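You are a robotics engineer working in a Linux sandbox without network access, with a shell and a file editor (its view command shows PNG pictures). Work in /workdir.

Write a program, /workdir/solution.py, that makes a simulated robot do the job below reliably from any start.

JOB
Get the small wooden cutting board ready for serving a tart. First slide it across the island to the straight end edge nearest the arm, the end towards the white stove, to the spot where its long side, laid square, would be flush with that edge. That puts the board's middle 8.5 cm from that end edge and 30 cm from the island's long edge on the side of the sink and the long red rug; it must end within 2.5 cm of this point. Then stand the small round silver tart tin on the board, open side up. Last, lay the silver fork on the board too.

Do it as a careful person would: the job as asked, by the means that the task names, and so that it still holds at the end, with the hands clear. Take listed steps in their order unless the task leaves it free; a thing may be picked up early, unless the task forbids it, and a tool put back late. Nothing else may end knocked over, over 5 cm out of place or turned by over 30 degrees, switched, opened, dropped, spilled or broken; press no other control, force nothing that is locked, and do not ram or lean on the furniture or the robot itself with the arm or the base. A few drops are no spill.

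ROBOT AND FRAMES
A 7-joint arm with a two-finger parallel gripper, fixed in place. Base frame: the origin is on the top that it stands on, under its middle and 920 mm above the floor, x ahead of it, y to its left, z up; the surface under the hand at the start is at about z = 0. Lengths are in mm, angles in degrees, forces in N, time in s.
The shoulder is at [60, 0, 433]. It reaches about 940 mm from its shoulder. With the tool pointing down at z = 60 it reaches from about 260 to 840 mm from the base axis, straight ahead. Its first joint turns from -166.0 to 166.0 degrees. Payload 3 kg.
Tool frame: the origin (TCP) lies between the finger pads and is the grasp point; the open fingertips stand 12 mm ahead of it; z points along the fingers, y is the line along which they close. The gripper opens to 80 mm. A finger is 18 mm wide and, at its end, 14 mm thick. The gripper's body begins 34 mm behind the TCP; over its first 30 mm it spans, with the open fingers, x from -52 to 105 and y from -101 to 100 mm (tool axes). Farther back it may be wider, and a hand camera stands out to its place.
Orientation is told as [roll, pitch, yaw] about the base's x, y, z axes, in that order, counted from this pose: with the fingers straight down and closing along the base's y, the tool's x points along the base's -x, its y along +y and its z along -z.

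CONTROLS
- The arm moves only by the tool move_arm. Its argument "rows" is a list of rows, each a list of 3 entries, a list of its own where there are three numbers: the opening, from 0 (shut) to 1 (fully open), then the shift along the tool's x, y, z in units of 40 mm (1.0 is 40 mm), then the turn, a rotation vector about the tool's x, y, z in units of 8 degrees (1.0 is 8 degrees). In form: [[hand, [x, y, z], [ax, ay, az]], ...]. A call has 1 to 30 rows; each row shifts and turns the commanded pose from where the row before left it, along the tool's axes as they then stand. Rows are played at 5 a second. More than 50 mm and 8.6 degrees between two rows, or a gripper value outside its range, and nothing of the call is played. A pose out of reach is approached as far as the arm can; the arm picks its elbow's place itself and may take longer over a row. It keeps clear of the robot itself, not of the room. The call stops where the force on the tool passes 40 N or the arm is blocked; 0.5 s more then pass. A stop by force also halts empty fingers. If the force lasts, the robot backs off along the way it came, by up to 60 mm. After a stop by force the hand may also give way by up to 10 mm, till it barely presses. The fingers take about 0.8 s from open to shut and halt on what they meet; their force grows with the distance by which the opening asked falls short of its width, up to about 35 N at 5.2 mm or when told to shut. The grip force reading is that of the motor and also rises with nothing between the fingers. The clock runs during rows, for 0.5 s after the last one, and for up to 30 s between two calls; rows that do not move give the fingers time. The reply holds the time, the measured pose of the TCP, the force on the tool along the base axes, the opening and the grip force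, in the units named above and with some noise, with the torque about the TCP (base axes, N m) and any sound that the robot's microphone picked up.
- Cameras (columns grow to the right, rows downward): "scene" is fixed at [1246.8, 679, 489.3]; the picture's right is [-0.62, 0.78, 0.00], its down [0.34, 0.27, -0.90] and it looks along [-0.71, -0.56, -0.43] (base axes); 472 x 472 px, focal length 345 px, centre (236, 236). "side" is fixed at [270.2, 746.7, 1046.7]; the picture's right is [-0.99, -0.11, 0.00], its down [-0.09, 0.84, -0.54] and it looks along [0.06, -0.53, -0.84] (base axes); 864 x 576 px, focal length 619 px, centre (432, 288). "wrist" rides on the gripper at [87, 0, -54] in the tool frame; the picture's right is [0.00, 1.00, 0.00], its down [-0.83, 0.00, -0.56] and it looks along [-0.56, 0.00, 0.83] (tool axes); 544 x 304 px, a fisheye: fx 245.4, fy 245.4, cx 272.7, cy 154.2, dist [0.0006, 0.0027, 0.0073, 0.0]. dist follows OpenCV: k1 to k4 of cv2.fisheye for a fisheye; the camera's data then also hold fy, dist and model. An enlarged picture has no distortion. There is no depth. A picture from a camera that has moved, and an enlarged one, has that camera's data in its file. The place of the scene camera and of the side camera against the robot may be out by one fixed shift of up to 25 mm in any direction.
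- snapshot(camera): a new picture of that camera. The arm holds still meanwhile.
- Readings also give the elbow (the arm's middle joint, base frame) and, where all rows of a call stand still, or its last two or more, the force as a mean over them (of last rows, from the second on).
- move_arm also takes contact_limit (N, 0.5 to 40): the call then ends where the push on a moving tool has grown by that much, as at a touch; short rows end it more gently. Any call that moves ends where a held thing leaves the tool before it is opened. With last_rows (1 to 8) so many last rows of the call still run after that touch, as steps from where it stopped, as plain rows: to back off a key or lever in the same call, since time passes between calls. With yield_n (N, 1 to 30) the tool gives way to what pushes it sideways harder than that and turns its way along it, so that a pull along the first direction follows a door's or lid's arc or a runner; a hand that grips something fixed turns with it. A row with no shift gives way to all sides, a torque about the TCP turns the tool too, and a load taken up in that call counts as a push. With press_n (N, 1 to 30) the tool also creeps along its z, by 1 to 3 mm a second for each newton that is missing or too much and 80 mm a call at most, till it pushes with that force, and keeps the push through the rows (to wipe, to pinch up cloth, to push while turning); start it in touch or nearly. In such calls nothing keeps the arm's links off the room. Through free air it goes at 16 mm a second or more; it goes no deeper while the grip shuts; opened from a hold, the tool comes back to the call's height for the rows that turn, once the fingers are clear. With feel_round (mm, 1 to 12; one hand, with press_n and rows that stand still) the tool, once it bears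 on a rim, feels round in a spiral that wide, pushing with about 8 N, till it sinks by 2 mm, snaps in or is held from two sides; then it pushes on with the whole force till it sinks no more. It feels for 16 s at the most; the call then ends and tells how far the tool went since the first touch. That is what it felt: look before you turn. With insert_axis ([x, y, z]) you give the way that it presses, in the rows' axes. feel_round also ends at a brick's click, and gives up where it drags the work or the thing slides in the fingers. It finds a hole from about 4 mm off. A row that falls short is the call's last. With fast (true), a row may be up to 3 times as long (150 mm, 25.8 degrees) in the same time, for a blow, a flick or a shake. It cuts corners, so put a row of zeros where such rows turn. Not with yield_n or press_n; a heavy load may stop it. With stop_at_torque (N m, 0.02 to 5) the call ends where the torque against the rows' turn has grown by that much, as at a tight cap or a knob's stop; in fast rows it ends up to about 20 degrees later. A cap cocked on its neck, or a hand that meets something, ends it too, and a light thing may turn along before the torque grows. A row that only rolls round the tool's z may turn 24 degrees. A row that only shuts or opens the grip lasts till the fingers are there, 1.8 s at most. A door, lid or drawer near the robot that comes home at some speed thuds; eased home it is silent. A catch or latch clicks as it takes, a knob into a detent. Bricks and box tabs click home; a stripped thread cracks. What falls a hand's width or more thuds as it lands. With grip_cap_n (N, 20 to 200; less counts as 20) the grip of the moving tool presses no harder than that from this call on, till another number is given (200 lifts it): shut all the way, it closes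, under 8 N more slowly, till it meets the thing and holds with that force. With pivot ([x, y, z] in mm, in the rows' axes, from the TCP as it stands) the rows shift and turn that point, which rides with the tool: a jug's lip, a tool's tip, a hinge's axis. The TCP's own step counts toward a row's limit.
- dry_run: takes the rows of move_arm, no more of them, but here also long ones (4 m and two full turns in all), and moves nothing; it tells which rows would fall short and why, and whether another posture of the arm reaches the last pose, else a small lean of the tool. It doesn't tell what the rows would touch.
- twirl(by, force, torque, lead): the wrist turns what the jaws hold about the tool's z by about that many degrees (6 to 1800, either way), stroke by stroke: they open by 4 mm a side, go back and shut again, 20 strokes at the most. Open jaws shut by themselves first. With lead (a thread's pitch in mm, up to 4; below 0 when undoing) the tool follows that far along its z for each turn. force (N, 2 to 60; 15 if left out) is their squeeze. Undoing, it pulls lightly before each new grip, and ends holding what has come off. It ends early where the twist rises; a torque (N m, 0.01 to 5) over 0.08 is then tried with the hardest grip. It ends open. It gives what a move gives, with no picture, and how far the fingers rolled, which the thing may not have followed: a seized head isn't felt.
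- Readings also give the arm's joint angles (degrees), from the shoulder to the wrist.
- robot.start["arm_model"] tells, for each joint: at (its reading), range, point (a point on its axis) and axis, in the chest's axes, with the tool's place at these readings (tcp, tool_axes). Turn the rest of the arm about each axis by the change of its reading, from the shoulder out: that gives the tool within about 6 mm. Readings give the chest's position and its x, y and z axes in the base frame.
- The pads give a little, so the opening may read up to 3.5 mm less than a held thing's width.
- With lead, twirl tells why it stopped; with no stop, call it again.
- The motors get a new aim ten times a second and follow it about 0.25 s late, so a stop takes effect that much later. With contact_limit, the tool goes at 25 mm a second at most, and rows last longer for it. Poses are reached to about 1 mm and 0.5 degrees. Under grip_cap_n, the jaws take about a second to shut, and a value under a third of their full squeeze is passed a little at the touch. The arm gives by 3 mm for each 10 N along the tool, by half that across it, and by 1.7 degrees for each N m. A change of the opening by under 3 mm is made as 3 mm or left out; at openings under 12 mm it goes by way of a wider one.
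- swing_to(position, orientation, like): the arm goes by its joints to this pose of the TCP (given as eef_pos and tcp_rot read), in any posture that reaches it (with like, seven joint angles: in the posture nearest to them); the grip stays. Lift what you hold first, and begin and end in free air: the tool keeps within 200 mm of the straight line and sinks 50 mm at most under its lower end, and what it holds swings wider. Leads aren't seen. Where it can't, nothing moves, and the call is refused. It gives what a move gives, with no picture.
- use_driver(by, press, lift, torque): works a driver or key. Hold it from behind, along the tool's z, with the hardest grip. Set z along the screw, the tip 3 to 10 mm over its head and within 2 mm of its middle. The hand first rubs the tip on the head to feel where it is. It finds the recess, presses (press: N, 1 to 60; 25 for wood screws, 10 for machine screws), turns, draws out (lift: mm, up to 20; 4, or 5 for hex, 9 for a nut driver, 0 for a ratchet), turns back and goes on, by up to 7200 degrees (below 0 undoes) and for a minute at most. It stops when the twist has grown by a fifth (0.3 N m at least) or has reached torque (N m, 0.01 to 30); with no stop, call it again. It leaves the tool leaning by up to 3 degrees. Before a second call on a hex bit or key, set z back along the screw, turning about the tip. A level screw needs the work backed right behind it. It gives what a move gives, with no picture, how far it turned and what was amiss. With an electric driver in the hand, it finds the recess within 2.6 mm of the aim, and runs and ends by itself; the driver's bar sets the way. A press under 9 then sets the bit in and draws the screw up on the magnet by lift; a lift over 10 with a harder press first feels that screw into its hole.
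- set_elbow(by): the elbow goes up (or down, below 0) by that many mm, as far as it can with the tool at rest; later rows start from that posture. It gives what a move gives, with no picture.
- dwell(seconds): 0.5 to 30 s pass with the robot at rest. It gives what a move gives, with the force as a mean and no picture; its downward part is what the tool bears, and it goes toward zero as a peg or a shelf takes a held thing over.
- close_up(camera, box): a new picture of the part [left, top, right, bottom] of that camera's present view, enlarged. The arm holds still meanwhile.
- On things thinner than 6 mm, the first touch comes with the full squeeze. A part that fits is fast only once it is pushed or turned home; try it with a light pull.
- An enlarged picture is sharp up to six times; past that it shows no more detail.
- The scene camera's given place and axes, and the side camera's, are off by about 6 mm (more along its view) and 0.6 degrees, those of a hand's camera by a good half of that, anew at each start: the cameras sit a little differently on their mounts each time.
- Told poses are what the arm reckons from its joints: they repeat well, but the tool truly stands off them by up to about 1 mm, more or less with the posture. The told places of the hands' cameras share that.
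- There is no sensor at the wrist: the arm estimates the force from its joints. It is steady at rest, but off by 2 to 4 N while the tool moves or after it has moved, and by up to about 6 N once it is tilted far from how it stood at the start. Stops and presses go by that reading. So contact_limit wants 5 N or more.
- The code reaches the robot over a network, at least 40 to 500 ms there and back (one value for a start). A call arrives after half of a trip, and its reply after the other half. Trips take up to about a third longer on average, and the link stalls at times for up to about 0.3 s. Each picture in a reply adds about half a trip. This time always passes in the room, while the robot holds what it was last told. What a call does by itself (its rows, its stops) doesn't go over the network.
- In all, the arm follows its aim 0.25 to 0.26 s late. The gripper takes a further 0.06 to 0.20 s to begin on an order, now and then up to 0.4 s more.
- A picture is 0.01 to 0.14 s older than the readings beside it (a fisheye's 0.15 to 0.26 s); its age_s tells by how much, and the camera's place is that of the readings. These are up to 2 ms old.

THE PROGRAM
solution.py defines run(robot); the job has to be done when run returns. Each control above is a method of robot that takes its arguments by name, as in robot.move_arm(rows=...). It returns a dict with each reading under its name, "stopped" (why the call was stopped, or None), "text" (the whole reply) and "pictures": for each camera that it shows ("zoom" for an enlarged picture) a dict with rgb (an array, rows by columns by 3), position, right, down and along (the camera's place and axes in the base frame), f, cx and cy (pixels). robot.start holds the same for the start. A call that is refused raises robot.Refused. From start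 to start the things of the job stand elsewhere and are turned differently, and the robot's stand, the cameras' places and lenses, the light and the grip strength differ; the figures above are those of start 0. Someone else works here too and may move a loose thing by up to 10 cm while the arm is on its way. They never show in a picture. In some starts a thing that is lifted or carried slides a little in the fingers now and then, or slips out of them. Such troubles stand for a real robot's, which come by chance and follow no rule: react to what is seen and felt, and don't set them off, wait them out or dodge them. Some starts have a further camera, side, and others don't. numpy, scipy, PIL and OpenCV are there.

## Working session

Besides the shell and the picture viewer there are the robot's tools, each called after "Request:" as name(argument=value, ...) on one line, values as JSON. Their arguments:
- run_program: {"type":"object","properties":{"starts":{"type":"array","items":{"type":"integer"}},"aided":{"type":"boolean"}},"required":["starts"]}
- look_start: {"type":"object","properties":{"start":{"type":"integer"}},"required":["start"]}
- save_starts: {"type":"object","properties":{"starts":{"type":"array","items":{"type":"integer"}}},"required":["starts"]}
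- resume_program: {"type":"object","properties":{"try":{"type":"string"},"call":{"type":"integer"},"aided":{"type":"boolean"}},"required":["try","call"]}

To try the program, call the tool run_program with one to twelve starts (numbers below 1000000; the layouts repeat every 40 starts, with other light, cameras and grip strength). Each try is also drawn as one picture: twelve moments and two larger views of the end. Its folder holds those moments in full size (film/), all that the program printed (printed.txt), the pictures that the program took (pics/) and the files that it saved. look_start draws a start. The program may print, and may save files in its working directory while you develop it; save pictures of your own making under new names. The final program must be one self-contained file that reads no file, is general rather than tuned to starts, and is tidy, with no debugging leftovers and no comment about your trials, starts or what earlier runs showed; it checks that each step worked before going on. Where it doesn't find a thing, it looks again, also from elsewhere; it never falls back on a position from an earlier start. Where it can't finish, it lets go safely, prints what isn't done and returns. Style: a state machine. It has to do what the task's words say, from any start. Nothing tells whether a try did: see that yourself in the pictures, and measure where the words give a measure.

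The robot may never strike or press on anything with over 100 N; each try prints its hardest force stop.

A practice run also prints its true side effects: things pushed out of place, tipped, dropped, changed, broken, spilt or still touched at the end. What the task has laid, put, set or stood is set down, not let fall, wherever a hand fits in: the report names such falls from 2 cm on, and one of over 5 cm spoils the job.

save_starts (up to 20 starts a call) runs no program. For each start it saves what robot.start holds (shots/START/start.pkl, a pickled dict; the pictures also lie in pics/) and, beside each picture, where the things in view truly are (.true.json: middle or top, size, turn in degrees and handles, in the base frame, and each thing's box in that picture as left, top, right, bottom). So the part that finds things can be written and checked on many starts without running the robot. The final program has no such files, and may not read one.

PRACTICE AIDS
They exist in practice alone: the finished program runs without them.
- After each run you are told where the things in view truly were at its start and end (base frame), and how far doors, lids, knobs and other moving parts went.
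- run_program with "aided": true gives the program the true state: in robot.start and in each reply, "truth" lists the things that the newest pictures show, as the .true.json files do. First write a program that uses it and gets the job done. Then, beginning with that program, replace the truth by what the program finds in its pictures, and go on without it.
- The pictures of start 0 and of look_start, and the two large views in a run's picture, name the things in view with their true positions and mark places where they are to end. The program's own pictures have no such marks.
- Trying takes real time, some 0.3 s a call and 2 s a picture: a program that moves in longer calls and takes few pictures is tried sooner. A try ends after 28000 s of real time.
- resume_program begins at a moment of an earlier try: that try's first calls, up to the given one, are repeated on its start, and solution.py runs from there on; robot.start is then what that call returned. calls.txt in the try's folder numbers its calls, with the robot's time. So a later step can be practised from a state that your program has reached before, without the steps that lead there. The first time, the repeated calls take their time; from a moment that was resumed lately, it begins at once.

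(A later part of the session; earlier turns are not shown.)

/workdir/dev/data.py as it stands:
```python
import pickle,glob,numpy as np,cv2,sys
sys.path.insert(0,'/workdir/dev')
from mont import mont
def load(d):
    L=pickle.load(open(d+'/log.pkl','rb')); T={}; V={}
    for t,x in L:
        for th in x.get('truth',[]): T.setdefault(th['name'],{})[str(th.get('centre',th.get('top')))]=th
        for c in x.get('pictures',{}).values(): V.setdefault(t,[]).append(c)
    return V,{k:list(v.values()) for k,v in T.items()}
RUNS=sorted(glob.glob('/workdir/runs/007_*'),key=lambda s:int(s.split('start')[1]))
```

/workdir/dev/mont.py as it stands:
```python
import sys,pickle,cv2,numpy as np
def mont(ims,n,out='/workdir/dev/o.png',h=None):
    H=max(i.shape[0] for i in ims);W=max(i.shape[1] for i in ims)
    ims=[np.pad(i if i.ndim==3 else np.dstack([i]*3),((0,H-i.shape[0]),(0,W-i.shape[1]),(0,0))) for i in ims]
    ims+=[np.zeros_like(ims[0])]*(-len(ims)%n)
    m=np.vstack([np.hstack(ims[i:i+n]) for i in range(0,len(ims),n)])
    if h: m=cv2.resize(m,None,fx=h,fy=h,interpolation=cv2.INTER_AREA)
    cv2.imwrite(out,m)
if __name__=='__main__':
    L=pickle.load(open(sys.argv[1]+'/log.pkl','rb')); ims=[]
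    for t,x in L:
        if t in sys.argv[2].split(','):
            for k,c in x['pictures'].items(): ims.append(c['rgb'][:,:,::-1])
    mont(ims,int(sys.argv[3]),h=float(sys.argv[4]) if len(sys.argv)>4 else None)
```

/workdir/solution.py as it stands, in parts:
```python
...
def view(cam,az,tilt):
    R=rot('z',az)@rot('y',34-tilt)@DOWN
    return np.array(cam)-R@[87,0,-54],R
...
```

View /workdir/dev/o.png

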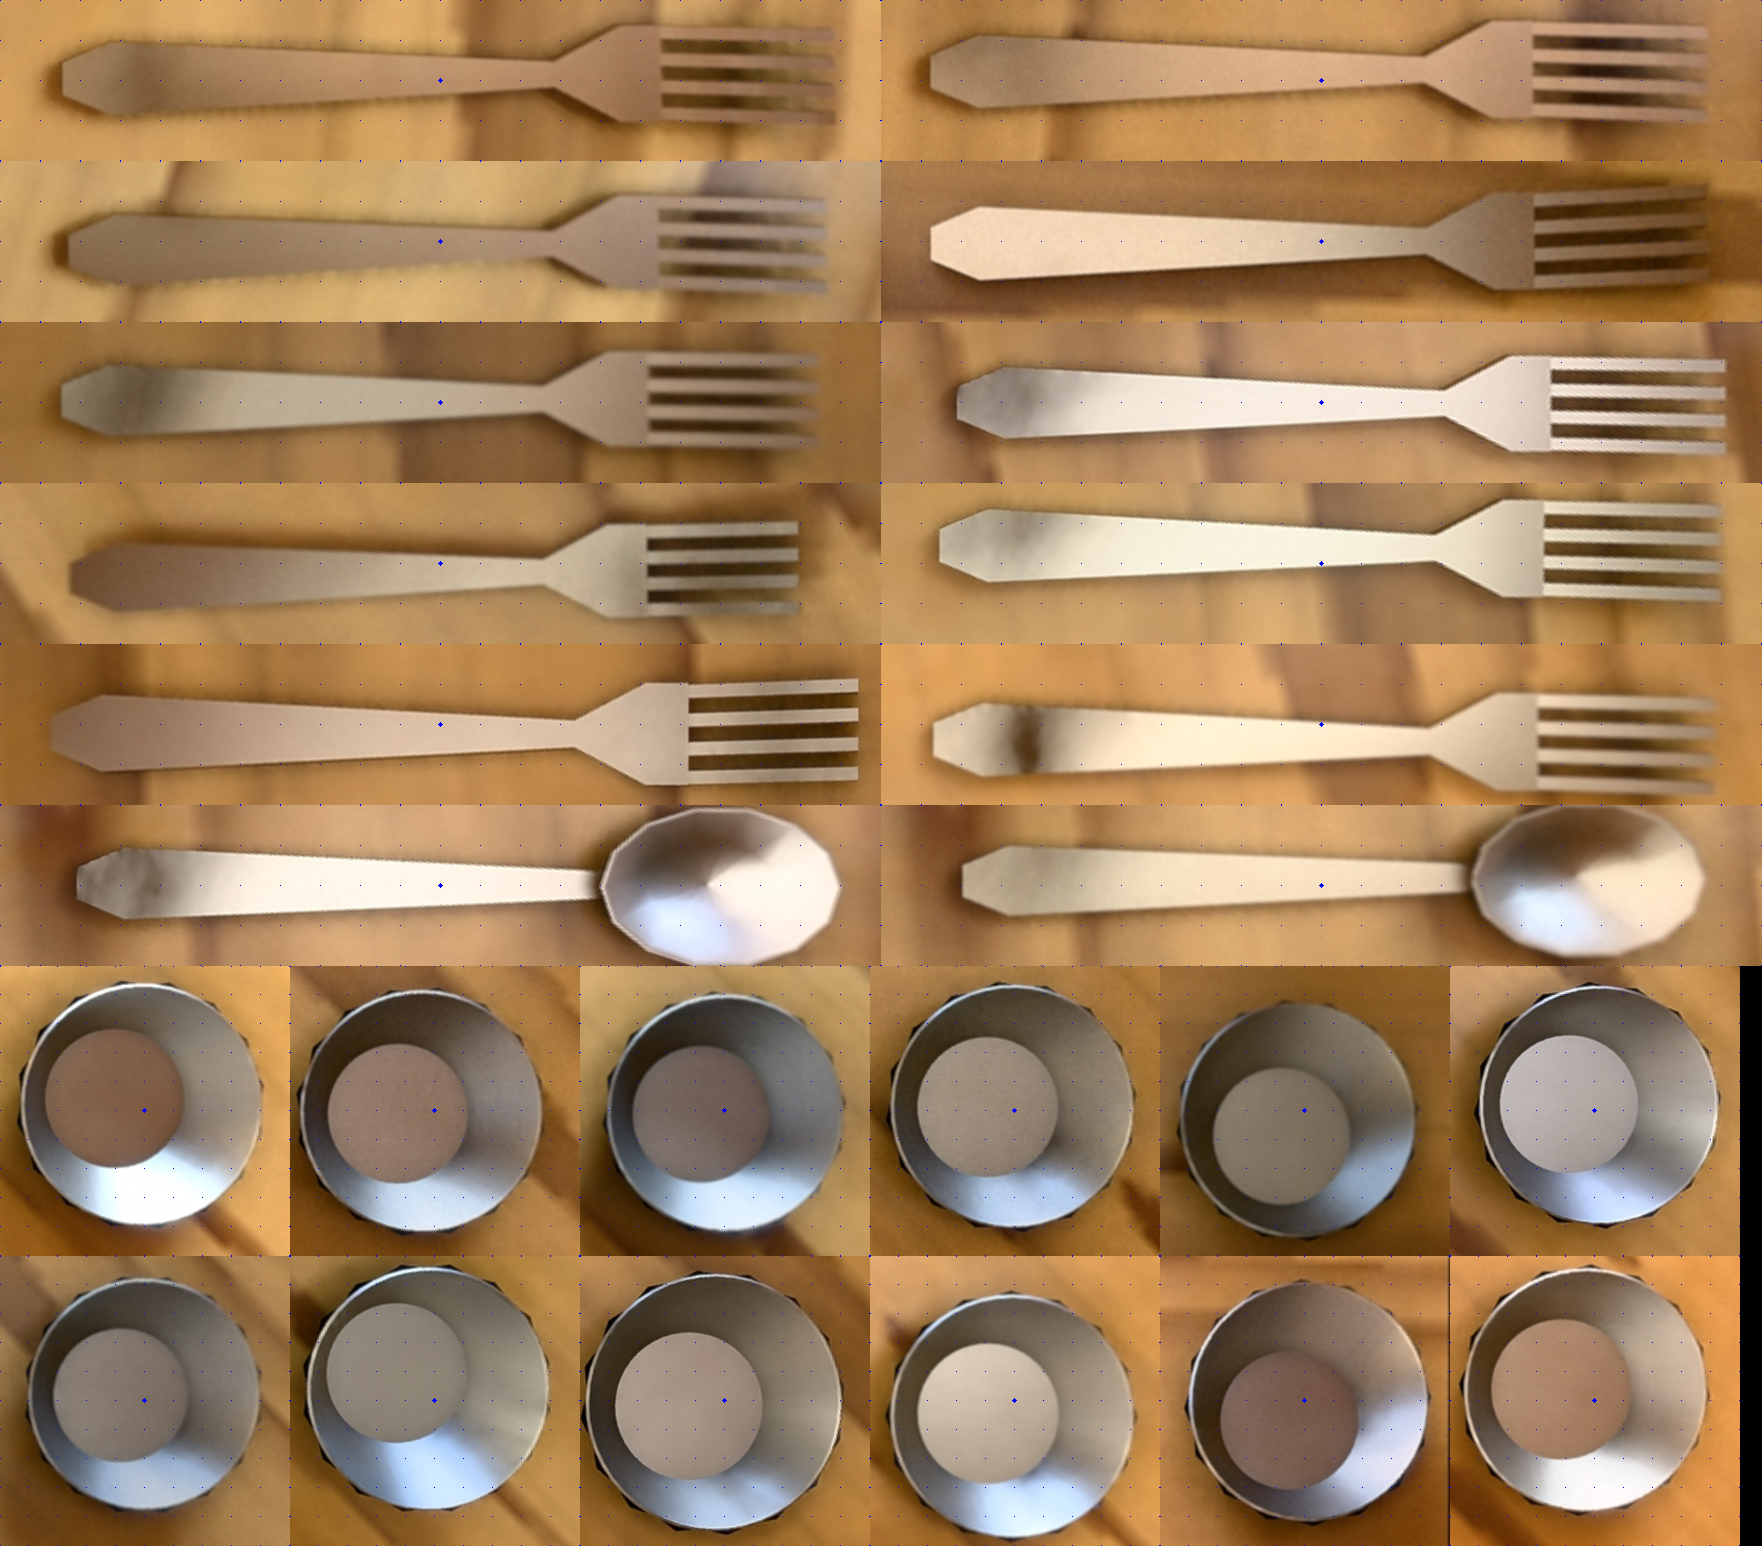

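```bash
cd /workdir; mkdir -p src; cat > src/a_head.py <<'E'
"""Slide the cutting board to the island's end edge, then put the tart tin and the fork on it.

Everything is found with the hand camera: its pictures are laid flat on the island's top and
searched for the outlines of the things. Lengths are in mm, angles in degrees, forces in N.
"""
from dataclasses import dataclass

import cv2
import numpy as np
from scipy.ndimage import maximum_filter
from scipy.optimize import least_squares
from scipy.spatial.transform import Rotation

# The job and its things.
GOAL_FROM_END, GOAL_FROM_SIDE, GOAL_TOLERANCE = 85.0, 300.0, 25.0
BOARD_LENGTH, BOARD_WIDTH, BOARD_TOP = 260.0, 170.0, 22.0
TIN_RIM, TIN_FLOOR, TIN_HEIGHT = 41.5, 26.0, 24.0
NUT_RADIUS, NUT_HEIGHT = 17.0, 32.0

# The robot.
UP = np.array([0.0, 0.0, 1.0])
TOOL_DOWN = np.diag([-1.0, 1.0, -1.0])
SHOULDER = np.array([60.0, 0.0, 433.0])
CAMERA_IN_TOOL, CAMERA_TILT = np.array([87.0, 0.0, -54.0]), 34.0
FINGERTIP, FULL_OPENING = 12.0, 80.0


# ---------------------------------------------------------------------------- geometry

def turn(axis, degrees):
    return Rotation.from_euler(axis, degrees, degrees=True).as_matrix()


def heading(degrees):
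    """The level unit vector with this bearing."""
    return np.array([np.cos(np.radians(degrees)), np.sin(np.radians(degrees)), 0.0])


def bearing(vector):
    return float(np.degrees(np.arctan2(vector[1], vector[0])))


def wrap(degrees, period=360.0):
    return (degrees + period / 2) % period - period / 2


def at_height(point, z):
    return np.array([point[0], point[1], z], float)


def level_distance(a, b):
    return float(np.hypot(a[0] - b[0], a[1] - b[1]))


def around_shoulder(radius, azimuth, z):
    return at_height(SHOULDER + radius * heading(azimuth), z)


@dataclass
class Place:
    """A point with a bearing: where a thing lies, or a frame on the island's top."""
    point: np.ndarray
    yaw: float = 0.0
    score: float = 0.0

    def to_base(self, x, y, z=0.0):
        return self.point + turn("z", self.yaw) @ [x, y, z]

    def from_base(self, points):
        return (points - self.point) @ turn("z", self.yaw)


class Grid:
    """A level raster round a place; columns run along its x axis and rows along its y axis."""

    def __init__(self, place, half_x, half_y, cell):
        self.place, self.cell = place, cell
        self.xs = np.arange(-half_x, half_x + cell / 2, cell)
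        self.ys = np.arange(-half_y, half_y + cell / 2, cell)
        x, y = np.meshgrid(self.xs, self.ys)
        self.points = (place.point + x[..., None] * heading(place.yaw)
                       + y[..., None] * heading(place.yaw + 90)).astype(np.float32)

    def point(self, column, row):
        x = self.xs[0] + np.asarray(column, float)[..., None] * self.cell
        y = self.ys[0] + np.asarray(row, float)[..., None] * self.cell
        return self.place.point + x * heading(self.place.yaw) + y * heading(self.place.yaw + 90)

E
cat > src/b_view.py <<'E'

# ---------------------------------------------------------------------------- pictures

class View:
    """One picture of the hand camera. `mount` is the shared correction of the camera's seat."""

    def __init__(self, picture, tool_point, tool_axes, opening, mount):
        self.picture, self.opening, self.mount = picture, opening, mount
        self.tool_point, self.tool_axes = tool_point, tool_axes

    def camera(self, mount=None):
        mount = self.mount if mount is None else mount
        axes = np.column_stack([self.picture[key] for key in ("right", "down", "along")])
        twist = Rotation.from_rotvec(mount[3:], degrees=True).as_matrix()
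        return self.picture["position"] + axes @ mount[:3], axes @ twist

    def rays(self, points):
        position, axes = self.camera()
        return (points - position.astype(points.dtype)) @ axes.astype(points.dtype)

    def pixels(self, points):
        x, y, z = np.moveaxis(self.rays(points), -1, 0)
        if "dist" in self.picture:
            off_axis = np.hypot(x, y) + 1e-6
            angle = np.arctan2(off_axis, z)
            bend = sum(k * angle ** (2 * i + 2) for i, k in enumerate(self.picture["dist"]))
            scale = angle * (1 + bend) / off_axis
        else:
            scale = 1 / np.maximum(z, 1e-3)
        scale = scale * self.picture["f"]
        return self.picture["cx"] + x * scale, self.picture["cy"] + y * scale

    def behind_hand(self, points):
        """Which points the fingers or the gripper's body hide."""
        eye = (self.camera()[0] - self.tool_point) @ self.tool_axes
        sight = (points - self.tool_point) @ self.tool_axes - eye
        hidden = np.zeros(points.shape[:-1], bool)
        for face in (-13.0, 0.0, 13.0):
            share = (face - eye[0]) / np.minimum(sight[..., 0], -1e-3)
            y = np.abs(eye[1] + share * sight[..., 1]) - self.opening / 2
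            z = eye[2] + share * sight[..., 2]
            hidden |= (share < 1) & ((z < -28) | ((z < FINGERTIP + 5) & (y > -7) & (y < 34)))
        return hidden

    def flatten(self, grid):
        """The picture laid on the grid, and where that is really seen."""
        rgb = self.picture["rgb"]
        column, row = (p.astype(np.float32) for p in self.pixels(grid.points))
        rays = self.rays(grid.points)
        seen = ((column > 2) & (column < rgb.shape[1] - 3) & (row > 2) & (row < rgb.shape[0] - 3)
                & (rays[..., 2] > 0.52 * np.linalg.norm(rays, axis=-1))
                & ~self.behind_hand(grid.points))
        flat = cv2.remap(rgb, column, row, cv2.INTER_LINEAR, borderMode=cv2.BORDER_REPLICATE)
        return flat.astype(np.float32), seen

    def sharpness(self, grid):
        """Pixels per mm on the grid, in the foreshortened direction."""
        sight = grid.points - self.camera()[0].astype(np.float32)
        return self.picture["f"] * np.abs(sight[..., 2]) / np.sum(sight ** 2, axis=-1)


def blur(image, sigma):
    return cv2.GaussianBlur(image, (0, 0), sigma)


def shrink(mask, cells):
    return cv2.erode(mask.astype(np.uint8), np.ones((2 * cells + 1,) * 2, np.uint8)) > 0


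def texture(flat):
    """The fine pattern of a picture, freed of its lighting, as bytes."""
    grey = np.log(flat.mean(axis=-1) + 20)
    fine = blur(grey, 0.8) - blur(grey, 5)
    return np.clip(128 + 45 * fine / np.sqrt(blur(fine ** 2, 12) + 4e-4), 0, 255).astype(np.uint8)


def common_points(first, second, grid):
    """Rays of two views to the same spots of the island's top, with each spot's 2x2 weight."""
    (flat_a, seen_a), (flat_b, seen_b) = first.flatten(grid), second.flatten(grid)
    sharp = np.minimum(first.sharpness(grid), second.sharpness(grid)) > 0.18
    wooden = flat_a[..., 1] - flat_a[..., 2] > 12
    image_a, image_b = texture(flat_a), texture(flat_b)
    mask = (shrink(seen_a & seen_b, 10) & sharp & wooden).astype(np.uint8)
    start = cv2.goodFeaturesToTrack(image_a, 400, 0.02, 8, mask=mask, blockSize=9)
    if start is None:
        return None
    flow = dict(winSize=(21, 21), maxLevel=1)
    end = cv2.calcOpticalFlowPyrLK(image_a, image_b, start, None, **flow)[0]
    back = cv2.calcOpticalFlowPyrLK(image_b, image_a, end, None, **flow)[0]
    start, end, back = start[:, 0], end[:, 0], back[:, 0]
    kept, weights = [], []
    for i in np.flatnonzero(np.linalg.norm(back - start, axis=1) < 0.5):
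        patch_a, patch_b = (cv2.getRectSubPix(image, (21, 21), tuple(map(float, p[i]))).astype(float)
                            for image, p in ((image_a, start), (image_b, end)))
        if min(patch_a.std(), patch_b.std()) > 1 and np.corrcoef(patch_a.ravel(), patch_b.ravel())[0, 1] > 0.8:
            slopes = np.stack([g.ravel() for g in np.gradient(patch_a)[::-1]])
            values, vectors = np.linalg.eigh(slopes @ slopes.T)
            kept.append(i)
            weights.append(np.sqrt(np.abs(values) / values[1])[:, None] * vectors.T)
    if not kept:
        return None
    return first.rays(grid.point(*start[kept].T)), second.rays(grid.point(*end[kept].T)), np.array(weights)


def calibrate(views, mount):
    """Correct the camera's seat, in place, so that the views agree on the island's grain."""
    grid = Grid(Place(np.array([350.0, 0.0, 0.0])), 650, 900, 2.0)

    def on_top(view, rays, guess):
        position, axes = view.camera(guess)
        rays = rays @ axes.T
        return position[:2] - rays[:, :2] * (position[2] / rays[:, 2:])

    def misfit(guess):
        parts = [6 * guess / [3, 3, 7, 0.35, 0.35, 0.35]]
        for first, second, (rays_a, rays_b, weights) in pairs:
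            apart = on_top(first, rays_a, guess) - on_top(second, rays_b, guess)
            apart = np.einsum("nij,nj->ni", weights, apart)
            size = np.sum(apart ** 2, axis=1, keepdims=True) + 1e-9
            parts.append((apart * np.sqrt(np.log1p(size / 0.5) / size) * 2).ravel())
        return np.concatenate(parts)

    for _ in range(2):
        pairs = [(a, b, common_points(a, b, grid)) for a, b in zip(views, views[1:])]
        pairs = [pair for pair in pairs if pair[2] is not None]
        mount[:] = least_squares(misfit, mount, x_scale=[3, 3, 7, 0.35, 0.35, 0.35]).x

E
cat > dev/env.py <<'E'
import sys,glob,time; sys.path.insert(0,'/workdir/dev')
from data import *
for f in sorted(glob.glob('/workdir/src/[a-d]_*.py')): exec(compile(open(f).read(),f,'exec'))
def mkviews(d):
    L=pickle.load(open(d+'/log.pkl','rb')); _,T=load(d); V={}; mount=np.zeros(6)
    for t,x in L:
        for c in x.get('pictures',{}).values():
            B=np.column_stack([c['right'],c['down'],c['along']])
            Bt=np.column_stack([[0,1,0],[-0.8265,0,-0.563],[-0.563,0,0.8265]])
            R=B@Bt.T; p=c['position']-R@[86.6,0,-53.5]
            V.setdefault(t,[]).append(View(c,p,R,80,mount))
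    return V,T,mount
def island(T):
    I=T['island end'][0]; return Place(Place(np.array(I['top']),I['yaw']).to_base(-280.7,393.9),I['yaw'])
E
cat > dev/t_cal.py <<'E'
from env import *
M={}
for d in RUNS:
    V,T,m=mkviews(d); t=time.time()
    calibrate(V['ring1'],m); a=m.copy(); t=time.time()-t
    m[:]=0; calibrate(V['ring1']+V['board'],m); b=m.copy()
    m[:]=0; calibrate(V['ring1']+V['board']+V['ring2']+V['silver fork']+V['tart tin'],m); M[d]=(a,b,m.copy())
    print(d[-7:],a.round(1),b.round(1),m.round(1),round(t,1),flush=True)
pickle.dump(M,open('/workdir/dev/mounts.pkl','wb'))
E
cd dev; python3 t_cal.py
```

```text
_start0 [ 1.9  0.1  1.9  0.1 -0.3  0.1] [ 4.   2.9  0.2  0.1 -0.1 -0.3] [ 4.4  2.2  0.2  0.1 -0.2 -0.3] 1.3
_start1 [-0.5 -0.4  6.5  0.   0.1  0.1] [ 1.7  3.5  3.4 -0.   0.2 -0.3] [ 0.4  2.8  3.6 -0.   0.2 -0.1] 1.2
_start3 [-0.5 -1.5 -3.5 -0.2 -0.2 -0.1] [ 0.2 -1.3 -4.  -0.2 -0.2 -0.2] [ 0.3 -0.9 -4.5 -0.2 -0.2 -0.2] 1.3
_start4 [ 1.5 -1.   5.2  0.1 -0.1  0.2] [ 2.3  3.8  0.8 -0.  -0.1  0.1] [ 2.1  1.3  2.4 -0.  -0.   0. ] 1.3
_start5 [ 0.5 -1.4  0.9  0.1 -0.3 -0.1] [ 2.8  4.5 -4.6 -0.  -0.2 -0.4] [ 2.4  4.6 -3.9  0.  -0.2 -0.3] 1.3
_start7 [ 3.4 -1.  -2.3  0.4 -0.4  0.4] [ 3.9 -1.8 -1.   0.5 -0.3  0.3] [ 3.5 -0.4 -2.8  0.2 -0.2  0.1] 1.3
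_start8 [ 1.  -1.8 -8.7  0.4  0.3  0.1] [ 0.7 -2.5 -7.3  0.5  0.2  0.2] [  0.4   2.3 -10.7   0.4   0.5  -0.1] 1.2
_start9 [ 4.9 -0.9  5.9  0.  -0.2  0.4] [ 5.9 -0.1  5.  -0.  -0.1  0.2] [ 5.3 -0.3  4.5 -0.1 -0.1  0.3] 1.2
start11 [-1.1  1.7 18.   0.1  0.4  0.1] [ 0.6  1.8 18.5  0.1  0.5 -0.2] [-1.9  1.2 18.2  0.1  0.4  0.2] 1.2
start12 [-0.5 -0.2  3.7  0.2 -0.3 -0. ] [ 1.9  3.1  1.3  0.2 -0.1 -0.4] [ 1.1  3.   2.1  0.3 -0.1 -0.3] 1.2
start14 [ 2.6 -0.9 -1.  -0.  -0.3  0.1] [ 3.8  1.4 -2.5  0.  -0.3 -0. ] [ 0.8 -0.1 -1.5  0.  -0.3  0.3] 1.2
start15 [ 2.5 -0.7  4.7 -0.2 -0.1  0.2] [ 1.4  1.4 -0.3 -0.6 -0.1  0.4] [ 2.5  1.1  3.5 -0.2  0.   0.2] 1.2
```

```bash
cd /workdir/dev; cat > t_mos.py <<'E'
from env import *
M=pickle.load(open('mounts.pkl','rb')); ims=[]
def mos(views,g,f):
    s=0;w=1e-9
    for v in views:
        fl,seen=v.flatten(g); k=seen*v.sharpness(g)**3; s=s+f(fl)*k[...,None]; w=w+k
    return s/w[...,None]
for d in [RUNS[i] for i in (0,2,4,11)]:
    V,T,m=mkviews(d); m[:]=M[d][0]; I=island(T)
    g=Grid(Place(I.to_base(300,-330),I.yaw),750,550,2.5)
    ims.append(mos(V['ring1'],g,lambda f:f)[::-1,:,::-1].astype('u1'))
    y=mos(V['ring1'],g,lambda f:(f[...,1:2]-f[...,2:]))[::-1,:,0]; ims.append(np.clip(y*2+40,0,255).astype('u1'))
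    g=Grid(Place(I.to_base(650,-200),I.yaw),375,275,1.25)
    def grey(f):
        l=np.log(f+20); return (l[...,2:]-l[...,1:2])
    y=mos(V['ring2'],g,grey)[::-1,:,0]; ims.append(np.clip(y*250+220,0,255).astype('u1'))
mont(ims,3)
E
python3 t_mos.py
```

```text
(no output)
```

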